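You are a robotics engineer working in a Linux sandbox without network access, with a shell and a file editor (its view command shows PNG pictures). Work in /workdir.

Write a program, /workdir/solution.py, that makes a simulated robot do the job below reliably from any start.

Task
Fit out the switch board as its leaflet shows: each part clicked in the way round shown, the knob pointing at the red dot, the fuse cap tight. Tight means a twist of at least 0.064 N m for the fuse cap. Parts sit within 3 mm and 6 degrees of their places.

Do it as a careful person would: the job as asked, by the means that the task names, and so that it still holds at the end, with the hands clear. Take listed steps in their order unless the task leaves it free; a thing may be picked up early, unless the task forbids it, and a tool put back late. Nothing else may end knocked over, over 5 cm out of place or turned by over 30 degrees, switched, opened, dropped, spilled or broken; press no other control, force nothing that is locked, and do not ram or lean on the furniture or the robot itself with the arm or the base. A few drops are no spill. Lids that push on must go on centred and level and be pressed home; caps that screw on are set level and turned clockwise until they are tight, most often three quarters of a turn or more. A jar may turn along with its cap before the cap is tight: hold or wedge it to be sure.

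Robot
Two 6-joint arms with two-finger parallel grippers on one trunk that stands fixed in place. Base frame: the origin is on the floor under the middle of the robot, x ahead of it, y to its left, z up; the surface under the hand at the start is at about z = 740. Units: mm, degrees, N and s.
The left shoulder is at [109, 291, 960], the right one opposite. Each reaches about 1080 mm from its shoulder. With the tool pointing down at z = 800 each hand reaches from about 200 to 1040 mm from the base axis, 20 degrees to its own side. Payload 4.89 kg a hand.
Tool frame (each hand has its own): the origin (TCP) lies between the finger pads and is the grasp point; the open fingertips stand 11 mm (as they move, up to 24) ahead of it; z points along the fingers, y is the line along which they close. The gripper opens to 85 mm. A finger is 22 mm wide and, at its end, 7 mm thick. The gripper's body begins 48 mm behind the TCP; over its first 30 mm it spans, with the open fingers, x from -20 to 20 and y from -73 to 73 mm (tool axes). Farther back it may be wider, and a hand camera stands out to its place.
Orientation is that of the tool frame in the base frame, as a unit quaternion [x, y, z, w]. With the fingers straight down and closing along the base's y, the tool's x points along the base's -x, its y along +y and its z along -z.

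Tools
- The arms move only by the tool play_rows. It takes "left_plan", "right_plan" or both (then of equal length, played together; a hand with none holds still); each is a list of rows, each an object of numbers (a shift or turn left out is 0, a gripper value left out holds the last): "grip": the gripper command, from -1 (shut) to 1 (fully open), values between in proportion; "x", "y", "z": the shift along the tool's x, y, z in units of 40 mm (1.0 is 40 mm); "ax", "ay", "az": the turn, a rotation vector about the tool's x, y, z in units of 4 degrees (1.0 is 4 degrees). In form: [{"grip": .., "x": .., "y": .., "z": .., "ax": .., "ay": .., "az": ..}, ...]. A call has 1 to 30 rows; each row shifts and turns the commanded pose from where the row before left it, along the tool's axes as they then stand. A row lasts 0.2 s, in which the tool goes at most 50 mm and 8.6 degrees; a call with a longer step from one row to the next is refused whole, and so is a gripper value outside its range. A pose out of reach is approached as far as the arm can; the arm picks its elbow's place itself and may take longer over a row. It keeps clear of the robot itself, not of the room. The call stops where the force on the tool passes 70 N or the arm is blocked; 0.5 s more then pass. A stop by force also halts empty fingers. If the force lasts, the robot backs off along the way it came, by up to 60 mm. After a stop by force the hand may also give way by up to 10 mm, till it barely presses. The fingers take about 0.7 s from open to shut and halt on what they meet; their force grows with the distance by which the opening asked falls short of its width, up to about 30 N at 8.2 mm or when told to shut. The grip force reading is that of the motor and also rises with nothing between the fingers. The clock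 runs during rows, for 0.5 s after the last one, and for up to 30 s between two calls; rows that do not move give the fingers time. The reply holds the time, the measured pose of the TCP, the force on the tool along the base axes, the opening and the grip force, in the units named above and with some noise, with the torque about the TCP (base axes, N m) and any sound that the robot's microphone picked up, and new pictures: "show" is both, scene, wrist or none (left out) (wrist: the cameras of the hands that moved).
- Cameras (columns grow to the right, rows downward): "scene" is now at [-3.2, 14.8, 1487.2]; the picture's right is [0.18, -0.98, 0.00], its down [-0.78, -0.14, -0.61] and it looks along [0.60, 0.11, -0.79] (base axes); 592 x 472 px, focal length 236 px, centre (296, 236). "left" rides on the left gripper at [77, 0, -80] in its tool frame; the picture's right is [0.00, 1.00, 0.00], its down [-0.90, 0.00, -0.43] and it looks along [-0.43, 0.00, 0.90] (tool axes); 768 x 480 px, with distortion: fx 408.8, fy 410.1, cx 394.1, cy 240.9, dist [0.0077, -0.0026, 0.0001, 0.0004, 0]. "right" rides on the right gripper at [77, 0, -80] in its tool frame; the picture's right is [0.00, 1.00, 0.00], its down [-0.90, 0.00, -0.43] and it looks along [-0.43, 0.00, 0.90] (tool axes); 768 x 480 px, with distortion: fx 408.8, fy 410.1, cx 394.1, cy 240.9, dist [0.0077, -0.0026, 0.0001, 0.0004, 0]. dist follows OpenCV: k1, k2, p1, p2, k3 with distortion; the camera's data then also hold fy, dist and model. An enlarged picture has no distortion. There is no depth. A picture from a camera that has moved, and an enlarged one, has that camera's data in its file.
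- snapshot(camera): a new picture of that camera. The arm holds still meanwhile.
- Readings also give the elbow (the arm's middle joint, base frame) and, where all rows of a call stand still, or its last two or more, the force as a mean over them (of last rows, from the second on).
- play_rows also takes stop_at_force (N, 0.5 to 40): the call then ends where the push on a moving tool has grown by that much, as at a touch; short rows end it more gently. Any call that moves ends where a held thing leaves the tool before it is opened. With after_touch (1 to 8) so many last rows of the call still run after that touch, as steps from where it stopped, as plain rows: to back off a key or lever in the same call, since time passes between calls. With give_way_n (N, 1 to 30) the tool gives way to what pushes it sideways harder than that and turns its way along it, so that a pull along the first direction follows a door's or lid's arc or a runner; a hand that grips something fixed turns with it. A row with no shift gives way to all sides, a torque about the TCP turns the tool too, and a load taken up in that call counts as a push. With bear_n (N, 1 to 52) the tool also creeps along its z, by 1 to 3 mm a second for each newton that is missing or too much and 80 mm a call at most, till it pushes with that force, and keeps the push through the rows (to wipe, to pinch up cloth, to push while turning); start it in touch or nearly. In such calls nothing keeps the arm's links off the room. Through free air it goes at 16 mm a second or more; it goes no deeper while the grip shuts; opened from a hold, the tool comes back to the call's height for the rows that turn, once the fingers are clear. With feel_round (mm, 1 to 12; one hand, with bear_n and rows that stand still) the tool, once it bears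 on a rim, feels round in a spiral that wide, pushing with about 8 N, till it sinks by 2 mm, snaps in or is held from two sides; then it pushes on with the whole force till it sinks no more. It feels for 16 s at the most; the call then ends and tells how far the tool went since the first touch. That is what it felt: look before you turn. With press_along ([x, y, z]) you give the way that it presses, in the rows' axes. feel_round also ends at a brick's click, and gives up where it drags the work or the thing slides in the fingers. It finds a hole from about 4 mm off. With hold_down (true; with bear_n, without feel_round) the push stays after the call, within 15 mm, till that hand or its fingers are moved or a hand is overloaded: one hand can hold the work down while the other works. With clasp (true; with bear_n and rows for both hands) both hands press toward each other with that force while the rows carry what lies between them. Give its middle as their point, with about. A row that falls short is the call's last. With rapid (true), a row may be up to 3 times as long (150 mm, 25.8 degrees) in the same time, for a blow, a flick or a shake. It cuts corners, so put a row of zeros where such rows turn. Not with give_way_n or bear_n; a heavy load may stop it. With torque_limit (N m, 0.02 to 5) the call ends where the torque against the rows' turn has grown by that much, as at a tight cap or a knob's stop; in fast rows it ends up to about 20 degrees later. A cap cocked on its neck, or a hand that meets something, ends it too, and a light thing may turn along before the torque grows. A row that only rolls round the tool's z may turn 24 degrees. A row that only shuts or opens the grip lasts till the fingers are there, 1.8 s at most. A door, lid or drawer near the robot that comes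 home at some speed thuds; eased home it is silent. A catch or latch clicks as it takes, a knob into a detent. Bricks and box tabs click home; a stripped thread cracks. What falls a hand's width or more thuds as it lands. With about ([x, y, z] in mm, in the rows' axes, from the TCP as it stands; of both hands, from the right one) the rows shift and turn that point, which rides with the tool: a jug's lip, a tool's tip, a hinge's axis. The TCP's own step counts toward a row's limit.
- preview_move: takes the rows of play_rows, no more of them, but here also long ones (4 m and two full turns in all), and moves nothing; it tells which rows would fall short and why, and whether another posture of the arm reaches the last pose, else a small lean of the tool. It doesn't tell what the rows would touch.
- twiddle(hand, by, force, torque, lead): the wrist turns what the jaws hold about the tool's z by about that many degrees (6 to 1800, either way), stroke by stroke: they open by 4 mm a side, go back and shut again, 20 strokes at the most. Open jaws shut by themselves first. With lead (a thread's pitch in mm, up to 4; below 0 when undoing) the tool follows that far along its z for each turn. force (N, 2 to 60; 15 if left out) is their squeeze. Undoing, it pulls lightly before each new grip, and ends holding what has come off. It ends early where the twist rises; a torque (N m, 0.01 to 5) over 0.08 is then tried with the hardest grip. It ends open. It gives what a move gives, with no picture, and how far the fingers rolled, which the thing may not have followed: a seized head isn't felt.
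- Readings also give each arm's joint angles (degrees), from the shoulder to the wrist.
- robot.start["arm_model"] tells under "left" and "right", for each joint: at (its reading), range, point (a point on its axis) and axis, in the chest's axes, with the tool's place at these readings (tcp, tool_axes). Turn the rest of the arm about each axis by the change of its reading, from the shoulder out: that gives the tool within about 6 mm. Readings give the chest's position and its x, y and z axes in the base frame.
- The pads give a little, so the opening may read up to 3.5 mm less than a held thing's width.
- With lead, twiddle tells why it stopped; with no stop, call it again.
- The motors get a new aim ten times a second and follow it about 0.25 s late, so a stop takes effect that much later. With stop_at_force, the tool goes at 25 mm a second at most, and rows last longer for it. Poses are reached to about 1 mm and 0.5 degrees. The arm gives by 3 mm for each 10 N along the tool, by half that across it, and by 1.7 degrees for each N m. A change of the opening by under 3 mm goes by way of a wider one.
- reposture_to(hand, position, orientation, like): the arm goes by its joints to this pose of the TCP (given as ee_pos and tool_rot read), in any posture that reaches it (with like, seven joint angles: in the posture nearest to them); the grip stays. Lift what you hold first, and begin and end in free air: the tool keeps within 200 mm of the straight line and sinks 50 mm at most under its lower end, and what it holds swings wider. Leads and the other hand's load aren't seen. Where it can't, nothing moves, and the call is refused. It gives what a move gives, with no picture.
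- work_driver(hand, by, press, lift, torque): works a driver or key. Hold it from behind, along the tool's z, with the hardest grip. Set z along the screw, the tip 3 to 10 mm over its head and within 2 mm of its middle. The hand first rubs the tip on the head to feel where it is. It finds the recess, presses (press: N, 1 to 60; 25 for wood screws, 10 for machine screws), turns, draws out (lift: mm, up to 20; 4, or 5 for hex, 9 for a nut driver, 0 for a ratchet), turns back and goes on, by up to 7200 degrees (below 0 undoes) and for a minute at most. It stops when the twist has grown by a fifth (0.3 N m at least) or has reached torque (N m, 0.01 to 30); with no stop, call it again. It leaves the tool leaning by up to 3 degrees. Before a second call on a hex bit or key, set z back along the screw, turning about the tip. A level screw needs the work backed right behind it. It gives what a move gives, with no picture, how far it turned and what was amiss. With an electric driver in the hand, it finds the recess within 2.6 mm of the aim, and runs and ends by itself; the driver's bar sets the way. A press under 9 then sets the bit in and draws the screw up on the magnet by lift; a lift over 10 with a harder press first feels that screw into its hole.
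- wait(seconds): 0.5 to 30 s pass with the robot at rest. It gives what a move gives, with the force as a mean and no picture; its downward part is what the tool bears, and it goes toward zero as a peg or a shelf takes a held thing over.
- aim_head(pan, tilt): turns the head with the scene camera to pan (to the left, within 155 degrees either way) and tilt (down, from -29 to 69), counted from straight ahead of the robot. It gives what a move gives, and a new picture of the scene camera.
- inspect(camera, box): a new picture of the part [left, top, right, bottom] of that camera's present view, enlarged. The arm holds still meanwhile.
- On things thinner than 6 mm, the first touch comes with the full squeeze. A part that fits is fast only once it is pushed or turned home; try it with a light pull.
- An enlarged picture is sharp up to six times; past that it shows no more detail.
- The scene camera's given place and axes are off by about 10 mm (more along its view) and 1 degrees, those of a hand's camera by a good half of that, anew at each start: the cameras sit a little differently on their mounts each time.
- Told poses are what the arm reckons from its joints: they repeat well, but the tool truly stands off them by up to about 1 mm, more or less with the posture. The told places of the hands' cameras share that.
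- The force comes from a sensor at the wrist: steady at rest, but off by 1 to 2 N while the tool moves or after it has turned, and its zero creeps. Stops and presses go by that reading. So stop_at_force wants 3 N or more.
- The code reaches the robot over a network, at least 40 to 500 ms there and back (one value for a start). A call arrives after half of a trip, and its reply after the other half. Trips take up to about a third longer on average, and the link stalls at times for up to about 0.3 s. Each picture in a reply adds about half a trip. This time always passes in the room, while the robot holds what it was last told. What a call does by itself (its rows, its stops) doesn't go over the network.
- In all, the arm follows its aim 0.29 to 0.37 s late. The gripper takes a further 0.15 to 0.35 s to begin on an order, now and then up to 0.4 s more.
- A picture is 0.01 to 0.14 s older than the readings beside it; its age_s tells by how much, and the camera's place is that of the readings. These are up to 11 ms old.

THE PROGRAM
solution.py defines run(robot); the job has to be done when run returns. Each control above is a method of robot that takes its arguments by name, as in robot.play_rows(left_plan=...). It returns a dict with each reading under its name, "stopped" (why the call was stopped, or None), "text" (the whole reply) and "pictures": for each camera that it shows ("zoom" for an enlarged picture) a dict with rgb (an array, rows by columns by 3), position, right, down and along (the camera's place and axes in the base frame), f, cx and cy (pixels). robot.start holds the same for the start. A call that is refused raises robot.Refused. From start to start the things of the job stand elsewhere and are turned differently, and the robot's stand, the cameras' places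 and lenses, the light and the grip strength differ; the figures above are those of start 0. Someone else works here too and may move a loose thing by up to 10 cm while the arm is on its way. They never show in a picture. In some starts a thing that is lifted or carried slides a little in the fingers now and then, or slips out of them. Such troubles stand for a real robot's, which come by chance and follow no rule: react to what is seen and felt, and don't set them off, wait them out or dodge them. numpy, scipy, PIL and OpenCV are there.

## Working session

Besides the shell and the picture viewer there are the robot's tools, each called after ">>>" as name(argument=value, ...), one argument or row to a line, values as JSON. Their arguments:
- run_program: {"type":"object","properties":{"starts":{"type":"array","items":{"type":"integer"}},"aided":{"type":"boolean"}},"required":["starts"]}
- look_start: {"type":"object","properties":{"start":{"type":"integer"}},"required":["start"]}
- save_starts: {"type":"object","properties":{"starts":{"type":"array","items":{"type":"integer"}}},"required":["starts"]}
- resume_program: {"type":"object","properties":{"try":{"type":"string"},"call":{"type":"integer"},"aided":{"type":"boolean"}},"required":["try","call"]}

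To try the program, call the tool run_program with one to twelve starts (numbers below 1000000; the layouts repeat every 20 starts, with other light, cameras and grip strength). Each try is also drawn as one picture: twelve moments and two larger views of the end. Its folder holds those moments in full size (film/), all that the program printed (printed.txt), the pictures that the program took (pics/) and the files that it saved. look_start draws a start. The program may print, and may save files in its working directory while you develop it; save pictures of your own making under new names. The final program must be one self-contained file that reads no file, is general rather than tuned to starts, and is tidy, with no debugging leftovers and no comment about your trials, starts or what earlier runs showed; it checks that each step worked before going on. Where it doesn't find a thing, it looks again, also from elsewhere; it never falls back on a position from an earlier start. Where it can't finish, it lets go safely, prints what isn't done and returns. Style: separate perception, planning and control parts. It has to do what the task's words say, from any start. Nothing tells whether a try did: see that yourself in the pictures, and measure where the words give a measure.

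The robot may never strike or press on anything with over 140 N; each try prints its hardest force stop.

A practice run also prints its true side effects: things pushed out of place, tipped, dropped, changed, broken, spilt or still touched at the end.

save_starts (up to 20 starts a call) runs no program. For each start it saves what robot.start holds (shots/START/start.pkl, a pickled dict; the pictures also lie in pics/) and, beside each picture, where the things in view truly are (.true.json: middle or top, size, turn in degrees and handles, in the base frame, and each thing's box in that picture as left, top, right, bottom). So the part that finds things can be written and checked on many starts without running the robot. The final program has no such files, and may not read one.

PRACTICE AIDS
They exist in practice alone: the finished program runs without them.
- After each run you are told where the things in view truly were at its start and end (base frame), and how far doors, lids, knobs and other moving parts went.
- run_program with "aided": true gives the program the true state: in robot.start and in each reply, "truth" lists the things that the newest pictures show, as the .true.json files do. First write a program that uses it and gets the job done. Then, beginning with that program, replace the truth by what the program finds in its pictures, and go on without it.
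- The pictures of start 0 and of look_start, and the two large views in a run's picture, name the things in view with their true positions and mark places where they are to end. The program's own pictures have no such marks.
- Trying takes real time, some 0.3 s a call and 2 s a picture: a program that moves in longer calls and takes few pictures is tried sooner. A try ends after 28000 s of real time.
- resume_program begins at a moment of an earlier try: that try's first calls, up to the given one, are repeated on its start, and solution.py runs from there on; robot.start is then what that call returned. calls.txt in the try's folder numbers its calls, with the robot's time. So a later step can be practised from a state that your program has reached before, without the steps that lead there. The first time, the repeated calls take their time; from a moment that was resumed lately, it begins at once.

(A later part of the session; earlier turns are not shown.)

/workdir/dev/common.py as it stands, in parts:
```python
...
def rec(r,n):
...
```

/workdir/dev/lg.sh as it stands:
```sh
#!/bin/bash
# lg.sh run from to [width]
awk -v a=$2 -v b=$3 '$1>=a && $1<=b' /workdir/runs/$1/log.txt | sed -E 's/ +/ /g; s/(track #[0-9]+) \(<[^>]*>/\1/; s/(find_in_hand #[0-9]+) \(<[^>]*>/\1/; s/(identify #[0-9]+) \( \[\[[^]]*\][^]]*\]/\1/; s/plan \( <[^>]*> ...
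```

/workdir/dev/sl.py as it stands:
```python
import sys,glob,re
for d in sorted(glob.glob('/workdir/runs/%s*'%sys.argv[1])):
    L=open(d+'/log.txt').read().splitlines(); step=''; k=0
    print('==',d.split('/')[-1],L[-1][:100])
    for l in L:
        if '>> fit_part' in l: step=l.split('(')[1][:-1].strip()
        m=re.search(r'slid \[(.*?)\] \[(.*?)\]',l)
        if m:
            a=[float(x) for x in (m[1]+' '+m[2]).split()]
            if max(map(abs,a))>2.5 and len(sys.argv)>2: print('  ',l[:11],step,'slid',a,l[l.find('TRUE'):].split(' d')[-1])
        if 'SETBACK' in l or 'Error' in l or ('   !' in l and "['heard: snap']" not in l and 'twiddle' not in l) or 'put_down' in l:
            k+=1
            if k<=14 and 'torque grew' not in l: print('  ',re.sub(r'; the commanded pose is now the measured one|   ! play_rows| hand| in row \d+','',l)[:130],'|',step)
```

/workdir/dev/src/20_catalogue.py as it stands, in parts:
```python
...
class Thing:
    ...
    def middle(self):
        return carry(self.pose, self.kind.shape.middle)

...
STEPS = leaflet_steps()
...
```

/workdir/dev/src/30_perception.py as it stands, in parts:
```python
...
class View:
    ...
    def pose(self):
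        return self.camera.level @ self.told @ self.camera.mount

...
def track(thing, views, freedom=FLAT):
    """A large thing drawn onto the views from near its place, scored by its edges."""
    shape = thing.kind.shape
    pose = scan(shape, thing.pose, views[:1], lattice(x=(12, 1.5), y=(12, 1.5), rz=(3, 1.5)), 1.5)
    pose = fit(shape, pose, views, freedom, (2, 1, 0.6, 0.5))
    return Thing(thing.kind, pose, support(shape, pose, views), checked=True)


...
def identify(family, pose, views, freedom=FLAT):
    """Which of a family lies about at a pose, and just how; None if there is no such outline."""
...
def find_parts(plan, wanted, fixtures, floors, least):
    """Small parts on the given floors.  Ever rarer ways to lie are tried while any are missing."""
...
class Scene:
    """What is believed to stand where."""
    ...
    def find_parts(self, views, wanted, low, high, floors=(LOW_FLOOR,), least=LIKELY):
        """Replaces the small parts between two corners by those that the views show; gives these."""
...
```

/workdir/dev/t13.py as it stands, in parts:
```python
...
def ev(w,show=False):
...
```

```bash
cd /workdir && cat >> dev/t13.py <<'P'
R=rows
for m in ('hover','near','survey'):
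    rows=[r for r in R if r[0][0]==m]; print(m); ev((.8,.6,.7))
P
python3 dev/t13.py | tail -6; grep -h "find_parts #35" runs/023_start39/log.txt | cut -c1-400;  dev/lg.sh 023_start36 198 208 200; dev/lg.sh 023_start34 140 182 230 | grep -v feel
```

```text
hover
(0.8, 0.6, 0.7) margin [0.06, 0.06, 0.14, 0.15, 0.15] true [0.48 0.52 0.58 0.61 0.89] phantom [-0.05 -0.05 -0.05 -0.06 -0.08]
near
(0.8, 0.6, 0.7) margin [0.12, 0.45, 0.49, 0.53, 0.53] true [0.48 0.49 0.52 0.58 0.72] phantom [ 0.42  0.33  0.23  0.11 -0.19]
survey
(0.8, 0.6, 0.7) margin [0.02, 0.05, 0.05, 0.08, 0.11] true [0.47 0.54 0.58 0.63 0.86] phantom [ 0.46  0.32  0.23  0.13 -0.24]
 226  434.7 find_parts #35  -> (<blank module [849.8 352.3 740. ] y0.1 t0.0 s0.49>) (<blank module [849.8 352.3 740. ] y0.1 t0.0 s0.49> <socket module [456.  185.4 740. ] y-109.9 t0.0 s0.95> <regulator knob [ 579.8 -125.6  744. ] y-262.6 t0.0 s0.76> <fuse cap [ 556.2 -296.4  744. ] y-5.0 t0.0 s0.59> <fuse [ 583.5 -225.3  744. ] y-90.0 t0.0 s0.55> <face plate [ 718.2 -225.7  754.1] y90.0 t0.5 s0.65
 199 458.9 identify #32 (v47)) -> <blank module [1028.6 274.2 740. ] y76.8 t0.0 s0.69> TRUE blank module d[0.6 0.2 0. ] y-103.0 t0 
 199 458.9 plan -> (T(c5.7 s1 w22.0 o34.0 [[1025.4 275. 779.6] y-13.2 t15.0] [[821.3 -6. 831.9] y-70.1 t15.0]) True) 
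 201 463.7 feel (L [[1025.4 275. 779.6] y-13.2 t15.0] 5) -> False at [ 0.4 0.6 -0.1] [-0.1 -0.1 0.1] F[-0.2, 0.4, 0.5] 
 202 465.4 grasp (L <blank module [ 7.3 -0. 38.9] y-90.0 t165.0 s1.00> 22.00) -> None 22.0 
 204 469.1 ! play_rows ['left hand out of reach, approached as far as the arm can: row 4 (row 4: joint 3 at its end (1 is at the shoulder); short by 32.0 mm and 0.0 degrees)']
 207 472.5 find_in_hand #33 v49) -> <blank module [ 7. -0.4 38.7] y-90.1 t164.4 s0.82> slid [-0.4 -0.3 -0.2] [ 0.3 0.6 -0.2] TRUE blank module d[ 0.6 -0.2 0.4] y-160.0 t0 
 207 472.5 track #34 (v48 v49)) -> <P [757.5 4.8 739.9] y19.9 t0.0 s0.89> TRUE P d[ 0.5 -0.2 9.9] y20.0 t0 
 207 472.5 aim ( L blank module) -> [[821.2 -5.4 814. ] y-70.2 t15.6] 
 142 277.2 ! play_rows ['heard: snap']
 143 278.4 press ( L fan regulator) -> -0.59 
 143 278.4 >> fit_part ( indicator lamp)
 143 278.4 >> inspect ( <indicator lamp [719.3 97.8 749.6] y-72.9 t86.4 s0.75>)
 149 290.8 find_parts #23 -> (<indicator lamp [719.4 97.9 749.6] y-72.8 t86.4 s0.62>) (<indicator lamp [719.4 97.9 749.6] y-72.8 t86.4 s0.62> <socket module [519.1 97.5 740. ] y-93.7 t0.0 s1.07> <regulator knob [ 502.3 -236.7 740.
 149 290.8 plan -> (T(c2.0 s1 w45 o57 [[727.1 73. 766.2] y107.2 t3.6] [[492. -13.2 766.1] y90.0 t2.0]) False) cpu6.3
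 151 302.2 identify #24 (v41)) -> <indicator lamp [719.1 98.3 749.6] y-72.8 t86.4 s1.07> TRUE indicator lamp d[ 0.2 1.1 -0.3] y107.0 t86 
 151 302.2 plan -> (T(c1.8 s1 w45 o57 [[726.8 73.5 766.2] y107.2 t3.6] [[492. -13.2 766.1] y90.0 t2.0]) False) cpu5.4
 154 313.1 grasp (L <indicator lamp [-27.2 0. 14.6] y-180.0 t90.0 s1.00> 45) -> None 44.8 
 155 314.7 >> put_down ( L [[492. -13.2 766.1] y90.0 t2.0])
 159 323.5 >> inspect ( <indicator lamp [492.8 12.5 750.1] y-89.8 t87.7 s0.42>)
 165 338.0 find_parts #25 -> (<light switch [493.1 11.9 749.6] y89.8 t86.4 s0.60>) (<light switch [493.1 11.9 749.6] y89.8 t86.4 s0.60> <socket module [519.1 97.5 740. ] y-93.7 t0.0 s1.07> <regulator knob [ 502.3 -236.7 740. ] y-2
 165 338.0 plan -> (T(c13.8 s1 w45 o57 [[492.9 -16.2 764.8] y-90.2 t41.4] [[412. 9.7 769.1] y-90.0 t45.0]) False) 
 167 347.7 identify #26 (v45)) -> <indicator lamp [492.9 11.6 749.6] y89.9 t86.4 s0.87> TRUE indicator lamp d[-0.2 -0.4 -0.3] y90.0 t86 
 167 347.7 plan -> (T(c13.4 s1 w45 o57 [[492.8 -16.5 764.8] y-90.1 t41.4] [[412. 9.7 769.1] y-90.0 t45.0]) False) 
 170 353.4 grasp (L <indicator lamp [11.1 -0. 30.7] y-180.0 t135.0 s1.00> 45) -> None 44.8 
 171 354.9 >> put_down ( L [[412. 9.7 769.1] y-90.0 t45.0])
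 175 364.7 >> inspect ( <indicator lamp [412.9 -4.7 740. ] y-270.0 t0.2 s0.42>)
 181 375.4 find_parts #27 -> (<indicator lamp [412.9 -4.4 740. ] y90.0 t0.0 s0.84>) (<indicator lamp [412.9 -4.4 740. ] y90.0 t0.0 s0.84> <socket module [519.1 97.5 740. ] y-93.7 t0.0 s1.07> <regulator knob [ 502.3 -236.7 740. ] y
 181 375.4 plan -> (T(c0.6 s1 w45 o57 [[412.9 -4.4 777.9] y90.0 t0.0] [[ 702. -108.2 830.5] y-0.6 t0.0]) True) 
```

```bash
cd /workdir && grep -n "\bbest\b" dev/src/*.py | grep -v '"""' | cut -c1-150; cat > dev/t15.py <<'P'
exec(open('/workdir/dev/common.py').read())
for r,n in [('023_start38',17),('023_start26',35)]:
    a=rec(r,n); t=time.time(); x=identify(*a); print(x.kind.name,x.score,time.time()-t); y=recognise(Thing(x.kind,a[1]),a[2][0]); print(y.checked)
for r,n in [('023_start26',7),('023_start26',34)]:
    a=rec(r,n); t=time.time(); f=Scene.find_parts(*a); print(time.time()-t,[(x.kind.name,x.middle.round().tolist(),round(x.score,2)) for x in f if x.score<.7])
a=rec('022_start21',54); b=rec('022_start21',53); x=find_in_seat(STEPS[13],track(*b),a[2]); print(x.score,x.pose[:3,3])
P
python3 dev/t15.py
```

```text
dev/src/20_catalogue.py:25:    depths: tuple           # how far the fingertips may pass the point, best first
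dev/src/30_perception.py:306:def best(things):
dev/src/30_perception.py:409:    return best(found)
dev/src/30_perception.py:417:    return best(Thing(LEAFLET, pose, support(shape, pose, views, 2)) for pose in found)
dev/src/30_perception.py:471:    return best(judged(kind, fit(kind.shape, pose, views, freedom, (1.5, 0.8, 0.5)), views)
dev/src/30_perception.py:579:    panel = best(found)
dev/src/30_perception.py:626:            return best(judged(panel.kind, placed.pose @ frame(yaw=turn), views, 1) for turn in (0, 180))
dev/src/30_perception.py:683:            self.parts = [part for part in self.parts if part.kind is not PLATE] + [best(plates)]
light switch 0.6129851709738169 0.17729806900024414
True
blank module 0.7454676900902327 0.2012474536895752
True
16.437270164489746 [('blank module', [661.0, 519.0, 756.0], np.float64(0.57)), ('fuse cap', [495.0, -318.0, 753.0], np.float64(0.52)), ('fuse cap', [653.0, -507.0, 749.0], np.float64(0.33)), ('fuse', [531.0, -215.0, 760.0], 0.55)]
22.10931372642517 [('fuse', [531.0, -215.0, 760.0], 0.55)]
0.8593284727951207 [709.32 -39.7  808.36]
```

>>> run_program(
  starts=[40,41,42,43,45,47],
  aided=true,
)

```text
start 40: the program ran to its end; ended at 1215 s after 592 calls; force stops 0; side effects: none; picture: runs/024_start40/film.png
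truly, at the start (base frame, mm): mounting panel middle [549.0, 69.0, 768.0], turned 174.0 degrees; white fuse middle [533.0, -225.0, 760.0], turned -90.0 degrees; light switch middle [569.0, 417.0, 762.0], turned -11.0 degrees; light switch middle [540.0, 313.0, 762.0], turned -90.0 degrees; light switch middle [735.0, 386.0, 762.0], turned 146.0 degrees; light switch middle [710.0, 238.0, 762.0], turned 107.0 degrees; fan regulator middle [425.0, 458.0, 760.0], turned 179.0 degrees; fuse holder middle [593.0, 253.0, 763.0], turned -78.0 degrees; indicator lamp middle [402.0, 224.0, 757.0], turned 73.0 degrees; power switch middle [600.0, 309.0, 762.0], turned -15.0 degrees; socket module middle [717.0, 489.0, 756.0], turned -84.0 degrees; blank module middle [383.0, 313.0, 756.0], turned 165.0 degrees; fuse cap middle [530.0, -336.0, 753.0], turned -171.0 degrees; face plate middle [706.0, -277.0, 760.0], turned -84.0 degrees; regulator knob middle [428.0, -148.0, 747.0], turned -143.0 degrees; white parts tray middle [628.0, 340.0, 747.0], turned -90.0 degrees
truly, at the end (base frame, mm): mounting panel middle [549.0, 68.0, 768.0], turned 174.0 degrees; light switch middle [557.0, 32.0, 793.0], turned 174.0 degrees; light switch middle [579.0, 30.0, 793.0], turned 174.0 degrees; light switch middle [534.0, 35.0, 793.0], turned 174.0 degrees; light switch middle [601.0, 28.0, 793.0], turned 174.0 degrees; fan regulator middle [501.0, 38.0, 795.0], turned 174.0 degrees; fuse holder middle [608.0, 98.0, 794.0], turned 174.0 degrees; indicator lamp middle [586.0, 100.0, 792.0], turned -6.0 degrees; power switch middle [564.0, 102.0, 793.0], turned 174.0 degrees; socket module middle [530.0, 105.0, 791.0], turned 174.0 degrees; blank module middle [497.0, 109.0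, 791.0], turned -6.0 degrees; fuse cap middle [608.0, 98.0, 817.0], turned 13.0 degrees; face plate middle [549.0, 68.0, 801.0], turned -6.0 degrees; regulator knob middle [501.0, 38.0, 815.0], turned 177.0 degrees; green duster middle [548.0, 604.0, 753.0], its own corners [[502.0, 544.0, 746.0], [515.0, 552.0, 753.0], [489.0, 569.0, 747.0], [545.0, 537.0, 753.0]], 29% lying open; yellow cloth middle [568.0, -502.0, 759.0], its own corners [[665.0, -576.0, 741.0], [621.0, -481.0, 741.0], [455.0, -411.0, 741.0], [594.0, -498.0, 787.0]], 27% lying open

start 41: the program ran to its end; ended at 1132 s after 501 calls; force stops 0; side effects: none; picture: runs/024_start41/film.png
truly, at the start (base frame, mm): mounting panel middle [677.0, 6.0, 768.0], turned -93.0 degrees; white fuse middle [583.0, -275.0, 760.0], turned -90.0 degrees; light switch middle [395.0, 264.0, 758.0], turned -169.0 degrees; light switch middle [590.0, 263.0, 762.0], turned -90.0 degrees; light switch middle [674.0, 317.0, 762.0], turned -90.0 degrees; light switch middle [661.0, 217.0, 762.0], turned -19.0 degrees; fan regulator middle [791.0, 377.0, 764.0], turned -7.0 degrees; fuse holder middle [509.0, 139.0, 759.0], turned -76.0 degrees; indicator lamp middle [612.0, 445.0, 757.0], turned -98.0 degrees; power switch middle [739.0, 302.0, 762.0], turned 100.0 degrees; socket module middle [584.0, 349.0, 760.0], turned 71.0 degrees; blank module middle [461.0, 268.0, 756.0], turned 67.0 degrees; fuse cap middle [564.0, -310.0, 753.0], turned -166.0 degrees; face plate middle [718.0, -275.0, 760.0], turned -90.0 degrees; regulator knob middle [446.0, -124.0, 747.0], turned 41.0 degrees; white parts tray middle [678.0, -275.0, 749.0], turned -90.0 degrees
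truly, at the end (base frame, mm): mounting panel middle [677.0, 6.0, 768.0], turned -93.0 degrees; light switch middle [712.0, -7.0, 793.0], turned -93.0 degrees; light switch middle [714.0, 37.0, 793.0], turned -93.0 degrees; light switch middle [713.0, 15.0, 793.0], turned -93.0 degrees; light switch middle [716.0, 60.0, 793.0], turned -93.0 degrees; fan regulator middle [710.0, -41.0, 795.0], turned -93.0 degrees; fuse holder middle [645.0, 64.0, 794.0], turned -93.0 degrees; indicator lamp middle [645.0, 41.0, 792.0], turned -93.0 degrees; power switch middle [643.0, 19.0, 793.0], turned -93.0 degrees; socket module middle [641.0, -15.0, 791.0], turned -93.0 degrees; blank module middle [639.0, -49.0, 791.0], turned 87.0 degrees; fuse cap middle [645.0, 64.0, 816.0], turned 19.0 degrees; face plate middle [677.0, 6.0, 801.0], turned -93.0 degrees; regulator knob middle [710.0, -41.0, 815.0], turned -92.0 degrees; green duster middle [598.0, 554.0, 753.0], its own corners [[552.0, 494.0, 746.0], [565.0, 502.0, 753.0], [539.0, 519.0, 747.0], [595.0, 487.0, 753.0]], 29% lying open; yellow cloth middle [618.0, -552.0, 759.0], its own corners [[715.0, -626.0, 741.0], [671.0, -531.0, 741.0], [505.0, -461.0, 741.0], [644.0, -548.0, 787.0]], 27% lying open

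start 42: the program ran to its end; ended at 1264 s after 567 calls; force stops 0; side effects: none; picture: runs/024_start42/film.png
truly, at the start (base frame, mm): mounting panel middle [629.0, 22.0, 768.0], turned -178.0 degrees; white fuse middle [520.0, -230.0, 760.0], turned -91.0 degrees; light switch middle [421.0, 457.0, 758.0], turned -70.0 degrees; light switch middle [557.0, 311.0, 762.0], turned -90.0 degrees; light switch middle [647.0, 366.0, 762.0], turned -20.0 degrees; light switch middle [624.0, 260.0, 762.0], turned -90.0 degrees; fan regulator middle [516.0, 494.0, 760.0], turned -70.0 degrees; fuse holder middle [359.0, 233.0, 759.0], turned 102.0 degrees; indicator lamp middle [641.0, 527.0, 757.0], turned -82.0 degrees; power switch middle [624.0, 313.0, 762.0], turned -90.0 degrees; socket module middle [707.0, 177.0, 756.0], turned 19.0 degrees; blank module middle [558.0, 176.0, 756.0], turned -65.0 degrees; fuse cap middle [501.0, -268.0, 753.0], turned 158.0 degrees; face plate middle [697.0, -295.0, 760.0], turned 2.0 degrees; regulator knob middle [505.0, -135.0, 751.0], turned -17.0 degrees; white parts tray middle [628.0, 340.0, 747.0], turned -90.0 degrees
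truly, at the end (base frame, mm): mounting panel middle [629.0, 22.0, 768.0], turned -178.0 degrees; light switch middle [619.0, -14.0, 793.0], turned -178.0 degrees; light switch middle [664.0, -12.0, 793.0], turned -178.0 degrees; light switch middle [641.0, -13.0, 793.0], turned -178.0 degrees; light switch middle [686.0, -11.0, 793.0], turned -178.0 degrees; fan regulator middle [585.0, -15.0, 795.0], turned -178.0 degrees; fuse holder middle [684.0, 59.0, 794.0], turned -178.0 degrees; indicator lamp middle [662.0, 58.0, 792.0], turned -178.0 degrees; power switch middle [639.0, 57.0, 793.0], turned -178.0 degrees; socket module middle [605.0, 56.0, 791.0], turned -178.0 degrees; blank module middle [572.0, 55.0, 791.0], turned -178.0 degrees; fuse cap middle [628.0, -296.0, 753.0], turned -146.0 degrees; face plate middle [628.0, -116.0, 781.0], turned -8.0 degrees; regulator knob middle [505.0, -135.0, 751.0], turned -17.0 degrees; green duster middle [548.0, 604.0, 753.0], its own corners [[502.0, 544.0, 746.0], [515.0, 552.0, 753.0], [489.0, 569.0, 747.0], [545.0, 537.0, 753.0]], 29% lying open; yellow cloth middle [568.0, -502.0, 759.0], its own corners [[665.0, -576.0, 741.0], [621.0, -481.0, 741.0], [455.0, -411.0, 741.0], [594.0, -498.0, 787.0]], 27% lying open

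start 43: the program ran to its end; ended at 1383 s after 692 calls; force stops 0; side effects: none; picture: runs/024_start43/film.png
truly, at the start (base frame, mm): mounting panel middle [705.0, 11.0, 768.0], turned -90.0 degrees; white fuse middle [579.0, -285.0, 760.0], turned -84.0 degrees; light switch middle [654.0, 447.0, 758.0], turned 135.0 degrees; light switch middle [571.0, 260.0, 762.0], turned -76.0 degrees; light switch middle [674.0, 317.0, 762.0], turned -90.0 degrees; light switch middle [668.0, 193.0, 762.0], turned -112.0 degrees; fan regulator middle [918.0, 296.0, 760.0], turned -49.0 degrees; fuse holder middle [574.0, 325.0, 763.0], turned -173.0 degrees; indicator lamp middle [411.0, 366.0, 757.0], turned -163.0 degrees; power switch middle [684.0, 243.0, 762.0], turned 114.0 degrees; socket module middle [551.0, -38.0, 756.0], turned 74.0 degrees; blank module middle [511.0, 269.0, 756.0], turned -4.0 degrees; fuse cap middle [552.0, -340.0, 753.0], turned 53.0 degrees; face plate middle [743.0, -327.0, 760.0], turned 160.0 degrees; regulator knob middle [483.0, -237.0, 747.0], turned -54.0 degrees; white parts tray middle [678.0, 290.0, 747.0], turned -90.0 degrees
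truly, at the end (base frame, mm): mounting panel middle [705.0, 11.0, 768.0], turned -90.0 degrees; light switch middle [741.0, 0.0, 805.0], turned -90.0 degrees; light switch middle [740.0, 45.0, 793.0], turned -90.0 degrees; light switch middle [740.0, 23.0, 793.0], turned -90.0 degrees; light switch middle [740.0, 68.0, 793.0], turned -90.0 degrees; fan regulator middle [740.0, -33.0, 795.0], turned -90.0 degrees; fuse holder middle [669.0, 67.0, 794.0], turned -90.0 degrees; indicator lamp middle [670.0, 45.0, 792.0], turned 90.0 degrees; power switch middle [670.0, 22.0, 793.0], turned -90.0 degrees; socket module middle [670.0, -11.0, 791.0], turned -90.0 degrees; blank module middle [670.0, -45.0, 791.0], turned -90.0 degrees; fuse cap middle [669.0, 67.0, 816.0], turned -124.0 degrees; face plate middle [705.0, 12.0, 808.0], turned 90.0 degrees; regulator knob middle [740.0, -33.0, 815.0], turned -89.0 degrees; green duster middle [598.0, 554.0, 753.0], its own corners [[552.0, 494.0, 746.0], [565.0, 502.0, 753.0], [539.0, 519.0, 747.0], [595.0, 487.0, 753.0]], 29% lying open; yellow cloth middle [618.0, -552.0, 759.0], its own corners [[715.0, -626.0, 741.0], [671.0, -531.0, 741.0], [505.0, -461.0, 741.0], [644.0, -548.0, 787.0]], 27% lying open

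start 45: the program ran to its end; ended at 1137 s after 559 calls; force stops 0; side effects: none; picture: runs/024_start45/film.png
truly, at the start (base frame, mm): mounting panel middle [694.0, 26.0, 768.0], turned -179.0 degrees; white fuse middle [583.0, -275.0, 760.0], turned -90.0 degrees; light switch middle [606.0, 358.0, 762.0], turned 107.0 degrees; light switch middle [590.0, 263.0, 762.0], turned -90.0 degrees; light switch middle [670.0, 281.0, 762.0], turned 98.0 degrees; light switch middle [713.0, 201.0, 762.0], turned 47.0 degrees; fan regulator middle [899.0, 289.0, 760.0], turned 16.0 degrees; fuse holder middle [457.0, 354.0, 759.0], turned 157.0 degrees; indicator lamp middle [522.0, 471.0, 757.0], turned -163.0 degrees; power switch middle [784.0, 263.0, 762.0], turned 145.0 degrees; socket module middle [481.0, 174.0, 756.0], turned -68.0 degrees; blank module middle [687.0, 343.0, 760.0], turned 25.0 degrees; fuse cap middle [477.0, -282.0, 749.0], turned 24.0 degrees; face plate middle [716.0, -301.0, 760.0], turned -111.0 degrees; regulator knob middle [541.0, -118.0, 747.0], turned -5.0 degrees; white parts tray middle [678.0, -275.0, 749.0], turned -90.0 degrees
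truly, at the end (base frame, mm): mounting panel middle [694.0, 26.0, 768.0], turned -179.0 degrees; light switch middle [683.0, -10.0, 793.0], turned -178.0 degrees; light switch middle [706.0, -9.0, 793.0], turned -178.0 degrees; light switch middle [728.0, -9.0, 793.0], turned -179.0 degrees; light switch middle [751.0, -8.0, 793.0], turned -179.0 degrees; fan regulator middle [650.0, -10.0, 795.0], turned -179.0 degrees; indicator lamp middle [727.0, 61.0, 792.0], turned -178.0 degrees; power switch middle [704.0, 61.0, 793.0], turned -179.0 degrees; socket module middle [671.0, 60.0, 791.0], turned -179.0 degrees; blank module middle [637.0, 60.0, 791.0], turned 1.0 degrees; face plate middle [694.0, 26.0, 801.0], turned 1.0 degrees; regulator knob middle [650.0, -10.0, 815.0], turned -178.0 degrees; green duster middle [598.0, 554.0, 753.0], its own corners [[552.0, 494.0, 746.0], [565.0, 502.0, 753.0], [539.0, 519.0, 747.0], [595.0, 487.0, 753.0]], 29% lying open; yellow cloth middle [619.0, -551.0, 759.0], its own corners [[715.0, -625.0, 741.0], [671.0, -531.0, 741.0], [505.0, -461.0, 741.0], [644.0, -547.0, 787.0]], 27% lying open

start 47: the program ran to its end; ended at 1625 s after 852 calls; force stops 0; side effects: none; picture: runs/024_start47/film.png
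truly, at the start (base frame, mm): mounting panel middle [724.0, 70.0, 768.0], turned -92.0 degrees; white fuse middle [633.0, -225.0, 760.0], turned -90.0 degrees; light switch middle [695.0, 385.0, 762.0], turned 4.0 degrees; light switch middle [618.0, 327.0, 762.0], turned 102.0 degrees; light switch middle [805.0, 352.0, 762.0], turned 66.0 degrees; light switch middle [724.0, 260.0, 762.0], turned -90.0 degrees; fan regulator middle [532.0, 165.0, 760.0], turned 53.0 degrees; fuse holder middle [464.0, 311.0, 759.0], turned -15.0 degrees; indicator lamp middle [803.0, 534.0, 757.0], turned 34.0 degrees; power switch middle [711.0, 306.0, 762.0], turned 126.0 degrees; socket module middle [841.0, 264.0, 760.0], turned 90.0 degrees; blank module middle [780.0, 419.0, 760.0], turned -126.0 degrees; fuse cap middle [545.0, -318.0, 749.0], turned -56.0 degrees; face plate middle [802.0, -281.0, 760.0], turned -24.0 degrees; regulator knob middle [527.0, -115.0, 747.0], turned -42.0 degrees; white parts tray middle [728.0, -225.0, 749.0], turned -90.0 degrees
truly, at the end (base frame, mm): mounting panel middle [693.0, 68.0, 768.0], turned -91.0 degrees; light switch middle [729.0, 56.0, 793.0], turned -91.0 degrees; light switch middle [729.0, 101.0, 793.0], turned -91.0 degrees; light switch middle [729.0, 78.0, 793.0], turned -91.0 degrees; light switch middle [730.0, 123.0, 793.0], turned -91.0 degrees; fan regulator middle [728.0, 22.0, 795.0], turned -91.0 degrees; fuse holder middle [660.0, 124.0, 794.0], turned -91.0 degrees; indicator lamp middle [659.0, 102.0, 792.0], turned -92.0 degrees; power switch middle [659.0, 79.0, 793.0], turned -91.0 degrees; socket module middle [494.0, 74.0, 756.0], turned -90.0 degrees; blank module middle [662.0, 43.0, 782.0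], turned -34.0 degrees; fuse cap middle [614.0, -52.0, 769.0], turned -50.0 degrees; face plate middle [383.0, 271.0, 744.0], turned -60.0 degrees; regulator knob middle [728.0, 22.0, 815.0], turned -91.0 degrees; green duster middle [648.0, 604.0, 753.0], its own corners [[602.0, 544.0, 746.0], [615.0, 552.0, 753.0], [589.0, 569.0, 747.0], [645.0, 537.0, 753.0]], 29% lying open; yellow cloth middle [668.0, -502.0, 759.0], its own corners [[765.0, -576.0, 741.0], [721.0, -481.0, 741.0], [555.0, -411.0, 741.0], [694.0, -498.0, 787.0]], 27% lying open
```

```bash
cd /workdir; N=100 python3 dev/sl.py 024 | grep -v -E "slipped from|heard: thud" | cut -c1-110 | sed -E 's/ +/ /g; s/\( [LR] \[\[.*\]\)//'
```

```text
== 024_start40 592 1214.7 END 14 12 0 cpu 154
 112 222.1 DROP 0 21 | light switch
 144 279.3 DROP 10 21 | fan regulator
 178 341.8 DROP 9 21 | indicator lamp
 210 399.9 DROP -1 26 | fuse holder
 242 480.0 DROP 0 33 | power switch
 262 533.4 >> put_down  | power switch
 295 605.8 DROP 0 17 | blank module
 311 645.5 >> put_down  | blank module
 325 676.8 >> put_down  | blank module
 339 709.1 >> put_down  | blank module
 353 741.6 >> put_down  | blank module
 385 802.9 DROP 13 24 | socket module
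 406 855.4 >> put_down  | socket module
 439 923.0 DROP -1 21 | face plate
 474 990.2 DROP -1 20 | fuse
 506 1048.9 DROP 2 21 | fuse cap
 548 1153.8 DROP 0 17 | regulator knob
== 024_start41 501 1132.1 END 14 12 0 cpu 158
 112 249.4 DROP -1 22 | light switch
 142 314.0 DROP 14 22 | fan regulator
 179 405.1 SETBACK no fan regulator is to be found | fan regulator
 179 405.1 SETBACK still lost | fan regulator
 179 405.1 SETBACK still lost | fan regulator
 179 405.1 SETBACK GAVE UP still lost | fan regulator
 185 447.4 DROP 2 21 | indicator lamp
 223 529.0 DROP 0 15 | fuse holder
 255 595.7 DROP -1 37 | power switch
 287 666.5 DROP -1 21 | blank module
 317 727.4 DROP -1 33 | socket module
 350 798.7 DROP 1 17 | face plate
 381 864.5 DROP 0 19 | fuse
 413 926.7 DROP 11 20 | fuse cap
 462 1059.3 DROP -1 29 | regulator knob
== 024_start42 567 1264.2 END 14 10 0 cpu 209
 112 255.2 DROP 0 25 | light switch
 142 320.6 DROP 7 25 | fan regulator
 162 375.8 >> put_down  | fan regulator
 196 448.9 DROP -1 25 | indicator lamp
 228 515.5 DROP -1 22 | fuse holder
 258 578.3 DROP -1 19 | power switch
 290 645.8 DROP 2 20 | blank module
 300 666.9 SETBACK the blank module is not where it was seen [557.2 175.3 756. ] | blank module
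 331 731.7 DROP 6 36 | socket module
 365 806.5 DROP 7 18 | face plate
 398 873.1 SETBACK the face plate is not where it was seen [ 626.4 -120.2 799.2] | face plate
 426 921.2 SETBACK no face plate is to be found | face plate
 426 921.2 SETBACK still lost | face plate
 426 921.2 SETBACK GAVE UP still lost | face plate
 433 944.0 DROP 12 19 | fuse
 473 1031.8 SETBACK no fuse is to be found | fuse
 473 1031.8 SETBACK still lost | fuse
 473 1031.8 SETBACK still lost | fuse
 473 1031.8 SETBACK GAVE UP still lost | fuse
 481 1047.5 DROP 5 20 | fuse cap
 523 1143.7 SETBACK no fuse cap is to be found | fuse cap
 523 1143.7 SETBACK still lost | fuse cap
 523 1143.7 SETBACK still lost | fuse cap
 523 1143.7 SETBACK GAVE UP still lost | fuse cap
 528 1154.9 SETBACK the fingers met something on their way to the regulator knob | regulator knob
 540 1187.5 SETBACK the fingers met something on their way to the regulator knob | regulator knob
 552 1222.3 SETBACK the fingers met something on their way to the regulator knob | regulator knob
 564 1255.8 SETBACK the fingers met something on their way to the regulator knob | regulator knob
 564 1255.8 SETBACK GAVE UP the fingers met something on their way to the regulator knob | regulator knob
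== 024_start43 692 1383.1 END 14 12 2 cpu 244
 112 221.0 DROP 20 28 | light switch
 143 299.5 SETBACK no light switch is to be found | light switch
 143 299.5 SETBACK still lost | light switch
 143 299.5 SETBACK still lost | light switch
 143 299.5 SETBACK GAVE UP still lost | light switch
 149 341.0 DROP -1 24 | fan regulator
 187 411.4 DROP 3 21 | indicator lamp
 201 446.6 >> put_down  | indicator lamp
 235 510.1 DROP -1 23 | fuse holder
 267 567.3 DROP 0 37 | power switch
 300 631.3 DROP 0 22 | blank module
 332 688.1 DROP 0 36 | socket module
 365 751.1 DROP 0 19 | face plate
 418 851.3 SETBACK the face plate does not sit in its place | face plate
 441 909.5 SETBACK the face plate does not sit in its place | face plate
 454 937.2 SETBACK the fingers cannot get at the face plate [706.4 13.4 807.5] | face plate
 454 937.2 SETBACK GAVE UP the fingers cannot get at the face plate | face plate
 460 976.5 DROP 0 20 | fuse
 498 1047.2 DROP 0 21 | fuse cap
 540 1172.1 DROP 2 19 | regulator knob
 561 1206.9 ['heard: pop'] | regulator knob
 618 1262.8 SETBACK the regulator knob does not go in | regulator knob
 618 1262.8 >> put_down  | regulator knob
 674 1357.6 ['heard: snap, pop'] | regulator knob
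== 024_start45 559 1136.7 END 14 13 1 cpu 134
 112 225.2 DROP 0 21 | light switch
 132 276.5 >> put_down  | light switch
 148 312.9 >> put_down  | light switch
 183 383.1 DROP 22 32 | fan regulator
 204 448.7 >> put_down  | fan regulator
 238 512.6 DROP -1 23 | indicator lamp
 268 567.0 DROP 5 21 | fuse holder
 288 619.1 >> put_down  | fuse holder
 322 682.8 DROP -1 17 | power switch
 354 737.7 DROP 5 18 | blank module
 386 797.0 DROP -1 26 | socket module
 419 858.9 DROP 16 25 | face plate
 454 930.7 DROP 0 20 | fuse
 487 984.4 DROP -1 22 | fuse cap
 527 1082.8 DROP 0 35 | regulator knob
 548 1118.8 ['heard: snap, pop'] | regulator knob
== 024_start47 852 1624.9 END 14 9 0 cpu 405
 133 250.7 DROP 0 23 | light switch
 165 310.7 DROP -1 39 | fan regulator
 197 371.3 DROP 8 22 | indicator lamp
 215 448.0 >> put_down  | indicator lamp
 231 484.5 >> put_down  | indicator lamp
 266 552.1 DROP -1 22 | fuse holder
 296 607.4 DROP 0 29 | power switch
 329 669.7 DROP 10 21 | blank module
 366 749.7 SETBACK no blank module is to be found | blank module
 366 749.7 SETBACK still lost | blank module
 366 749.7 SETBACK still lost | blank module
 366 749.7 SETBACK GAVE UP still lost | blank module
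 372 791.6 DROP -1 35 | socket module
 450 879.7 SETBACK the socket module does not go in | socket module
 450 879.7 >> put_down  | socket module
 542 1014.5 SETBACK the socket module does not go in | socket module
 542 1014.5 >> put_down  | socket module
 634 1150.3 SETBACK the socket module does not go in | socket module
 634 1150.3 SETBACK GAVE UP the socket module does not go in | socket module
 634 1150.3 >> put_down  | socket module
 645 1174.0 DROP -1 20 | face plate
 661 1203.8 SETBACK the mounting panel is not where it was seen | face plate
 661 1203.8 >> put_down  | face plate
 677 1240.3 SETBACK the fingers cannot get at the face plate [722. 78.3 799.9] | face plate
 690 1299.9 SETBACK the fingers cannot get at the face plate [722. 78.3 799.9] | face plate
 690 1299.9 SETBACK GAVE UP the fingers cannot get at the face plate | face plate
 697 1344.2 DROP -1 20 | fuse
 735 1410.9 DROP 9 22 | fuse cap
 784 1520.5 SETBACK no fuse cap is to be found | fuse cap
 784 1520.5 SETBACK still lost | fuse cap
 784 1520.5 SETBACK still lost | fuse cap
 784 1520.5 SETBACK GAVE UP still lost | fuse cap
 786 1525.3 SETBACK the regulator knob is not where it was seen [ 557.3 -113.1 747.5] | regulator knob
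 800 1552.9 DROP 0 18 | regulator knob
```

```bash
cd /workdir && cat > dev/lg.sh <<'P'
#!/bin/bash
# lg.sh run from to [width]
awk -v a=$2 -v b=$3 '$1>=a && $1<=b' /workdir/runs/$1/log.txt | sed -E 's/ +/ /g; s/((track|find_in_hand|recognise) #[0-9]+) \(<[^>]*>/\1/; s/(identify #[0-9]+) \( \[\[[^]]*\][^]]*\]/\1/; s/plan \( <[^>]*>[^)]*\)/plan/; s/mounting panel/P/g; s/; the commanded pose is now the measured one//; s/^ ([0-9]+) [0-9.]+/\1/' | cut -c1-${4:-190}
P
for x in "42 366 426" "42 434 473" "42 482 523" "47 736 784" "47 645 662" "40 296 372"; do set -- $x; echo == $x; dev/lg.sh 024_start$1 $2 $3 250 | grep -v -E "feel|plan ->|>> (rec|fit|put|insp)|grasp|SETB|thud"; done
```

```text
== 42 366 426
374 find_board #61 ( (v91 v92 v93) P) -> None <P [628.2 21.6 740.1] y-178.2 t0.0 s0.68> 
374 find_plate #62 ( (v91 v92 v93) (756.00 742.00 760.00 797.00 807.00)) -> None () cpu5.6
395 find_plate #63 ( (v94 v95 v96 v97 v98 v99 v100 v101 v102 v103) (742.00 760.00 797.00 807.00)) -> None (<face plate [ 626.4 -119.9 794.7] y-187.4 t4.3 s0.33>) cpu4.8
395 find_parts #64 -> (<regulator knob [ 504.5 -134.9 744. ] y-15.7 t0.0 s0.86> <fuse cap [ 499.7 -267.9 744. ] y-4.6 t0.0 s0.69> <fuse [ 518.8 -230.1 744. ] y-91.6 t0.0 s0.55>) TRUE {('face plate', (628.0, -116.0, 781.0), -8.0, 24)} cpu2.7
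398 recognise #65 v104) -> None chkNone 
405 find_board #66 ( (v105 v106 v107) P) -> None <P [628.5 21.5 740.1] y-178.2 t0.0 s0.69> 
405 find_plate #67 ( (v105 v106 v107) (756.00 742.00 760.00 797.00 807.00)) -> None () cpu5.5
426 find_plate #68 ( (v108 v109 v110 v111 v112 v113 v114 v115 v116 v117) (742.00 760.00 797.00 807.00)) -> None () cpu5.1
426 find_parts #69 -> (<regulator knob [ 504.8 -134.8 744. ] y-16.5 t0.0 s0.89> <fuse cap [ 500.1 -267.6 744. ] y0.6 t0.0 s0.71> <fuse [ 518.8 -230.1 744. ] y-91.6 t0.0 s0.55>) TRUE {('face plate', (628.0, -116.0, 781.0), -8.0, 24)} cpu2.5
== 42 434 473
441 find_board #71 ( (v119 v120 v121) P) -> None <P [628.1 21.5 740.1] y-178.2 t0.0 s0.57> 
441 find_parts #72 -> (<regulator knob [ 504.2 -134.8 744. ] y-15.3 t0.0 s0.82>) TRUE {('white fuse', (684.0, 58.0, 805.0), -75.0, 0), ('fuse cap', (501.0, -268.0, 753.0), 158.0, 0), ('fuse holder', (684.0, 59.0, 794.0), -178.0, 0)} cpu2.8
462 find_parts #73 -> (<regulator knob [ 504.5 -134.9 744. ] y-16.4 t0.0 s0.90> <fuse cap [ 499.7 -267.7 744. ] y-16.0 t0.0 s0.59> <fuse [841.5 -90.4 810. ] y-2.2 t0.0 s0.36> <fuse cap [ 641.5 -505.2 740. ] y-3.7 t0.0 s0.30>) TRUE {('white fuse', (68
467 find_parts #74 -> () TRUE {('white fuse', (684.0, 58.0, 805.0), -75.0, 0), ('fuse cap', (501.0, -268.0, 753.0), 158.0, 0), ('fuse holder', (684.0, 59.0, 794.0), -178.0, 0)} 
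473 find_parts #75 -> () TRUE {('white fuse', (684.0, 58.0, 805.0), -75.0, 0), ('fuse cap', (501.0, -268.0, 753.0), 158.0, 0), ('fuse holder', (684.0, 59.0, 794.0), -178.0, 0)} 
== 42 482 523
489 find_board #77 ( (v138 v139 v140) P) -> None <P [628.1 21.2 740.1] y-178.2 t0.0 s0.62> 
489 find_parts #78 -> (<regulator knob [ 504.3 -135. 744. ] y-17.1 t0.0 s0.88> <fuse cap [ 626.9 -295.9 762. ] y3.6 t180.0 s0.39>) TRUE {('fuse cap', (628.0, -296.0, 753.0), -146.0, 180)} cpu5.4
495 find_parts #79 -> () TRUE {('fuse cap', (628.0, -296.0, 753.0), -146.0, 180)} 
516 find_parts #80 -> (<regulator knob [ 504.6 -135. 744. ] y-15.3 t0.0 s0.85> <fuse cap [ 627. -295.7 762. ] y18.4 t180.0 s0.36>) TRUE {('fuse cap', (628.0, -296.0, 753.0), -146.0, 180)} cpu15.2
523 find_parts #81 -> () TRUE {('fuse cap', (628.0, -296.0, 753.0), -146.0, 180)} 
== 47 736 784
743 find_board #150 ( (v204 v205 v206) P) -> None <P [723.7 71. 740.1] y-90.9 t0.0 s0.53> 
743 find_parts #151 -> (<socket module [523.3 76.7 740. ] y-90.2 t0.0 s1.00> <regulator knob [ 557.6 -112.7 740. ] y-41.9 t0.0 s0.90> <fuse cap [644.3 -49.3 758. ] y-11.2 t0.0 s0.53>) TRUE {('fuse cap', (614.0, -52.0, 769.0), -50.0, 0)} cpu4.8
749 find_parts #152 -> () TRUE {('fuse cap', (614.0, -52.0, 769.0), -50.0, 0)} 
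756 find_parts #153 -> (<socket module [493.4 74.5 740. ] y-90.3 t0.0 s0.99>) TRUE {('fuse cap', (614.0, -52.0, 769.0), -50.0, 0)} 
778 find_parts #154 -> (<regulator knob [ 557.3 -113.1 740. ] y-40.9 t0.0 s0.96> <fuse cap [644.2 -48.8 758. ] y-8.2 t0.0 s0.35>) TRUE {('fuse cap', (614.0, -52.0, 769.0), -50.0, 0)} cpu17.9
784 find_parts #155 -> () TRUE {('fuse cap', (614.0, -52.0, 769.0), -50.0, 0)} 
== 47 645 662
645 DROP -1 20
653 find_plate #132 ( (v179 v180 v181) (756.00 742.00)) -> None (<face plate [ 832. -276.4 754.4] y-203.7 t1.4 s0.73>) cpu2.2
655 recognise #133 v182) -> <face plate [ 831.6 -276.4 754.5] y-203.7 t1.5 s0.76> TRUE face plate d[29.6 2.7 -1. ] y-24.0 t1 chkTrue 
661 find_in_hand #134 v183) -> <face plate [ 0.2 0.1 28.9] y-180.0 t179.8 s0.73> slid [-0. 0.1 2.3] [ 0.2 0.2 -0. ] TRUE face plate d[29.8 2.7 -0.8] y-91.0 t0 
661 track #135 (v183 v183)) -> <P [705.4 68.5 739.8] y-94.2 t0.0 s0.26> TRUE P d[11.4 0.5 9.8] y-91.0 t0 
== 40 296 372
301 find_parts #50 -> (<blank module [361.1 309.1 749.6] y-197.6 t86.4 s0.70>) TRUE {('blank module', (346.0, 314.0, 751.0), 162.0, 86)} cpu2.1
305 find_parts #51 -> (<blank module [361.3 309. 749.6] y-197.8 t86.4 s0.67>) TRUE {('blank module', (346.0, 314.0, 751.0), 162.0, 86)} cpu1.6
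307 recognise #52 v78) -> <blank module [361.4 309.1 749.6] y-197.8 t86.4 s0.78> TRUE blank module d[ 0.2 -0. -0.4] y162.0 t86 chkTrue 
319 find_parts #53 -> (<blank module [349.6 180.5 749.6] y-209.9 t86.4 s0.74>) TRUE {('blank module', (335.0, 189.0, 751.0), 150.0, 86)} cpu1.6
321 recognise #54 v81) -> <blank module [349.6 180.4 749.6] y-210.0 t86.4 s0.81> TRUE blank module d[ 0.8 -0.6 -0.4] y150.0 t86 chkTrue 
333 find_parts #55 -> (<blank module [412.7 287.9 749.6] y-179.8 t86.4 s0.75>) TRUE {('blank module', (396.0, 288.0, 751.0), -180.0, 86)} cpu1.8
335 recognise #56 v84) -> <blank module [412.8 287.6 749.6] y-179.9 t86.4 s0.79> TRUE blank module d[ 0.9 -0.5 -0.4] y-180.0 t86 chkTrue 
347 find_parts #57 -> (<blank module [343.8 113.3 749.6] y-239.6 t86.4 s0.66>) TRUE {('blank module', (335.0, 128.0, 751.0), 120.0, 86)} cpu1.6
349 recognise #58 v87) -> <blank module [343.6 114.2 749.6] y-239.6 t86.4 s0.79> TRUE blank module d[ 0.6 0. -0.4] y120.0 t86 chkTrue 
361 find_parts #59 -> (<blank module [398.3 288.2 740. ] y49.2 t0.0 s0.70>) TRUE {('blank module', (398.0, 288.0, 756.0), 49.0, 0)} 
363 recognise #60 v90) -> <blank module [398.6 287.9 740. ] y49.6 t0.0 s0.74> TRUE blank module d[ 0.6 -0.1 -0. ] y49.0 t0 chkTrue 
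370 find_in_hand #61 v92) -> <blank module [ 0.2 -0.7 37.3] y-0.1 t179.7 s0.88> slid [-0.4 -0.7 -0.1] [ 0. 0.3 -0.1] TRUE blank module d[ 0.9 -0.1 0.1] y-5.0 t0 
370 track #62 (v91 v92)) -> <P [549.7 67.7 740. ] y-185.9 t0.0 s0.83> TRUE P d[ 0.7 -1.3 10. ] y174.0 t0 
370 aim ( L blank module) -> [[497.3 108.9 812.3] y-5.9 t0.4] 
```

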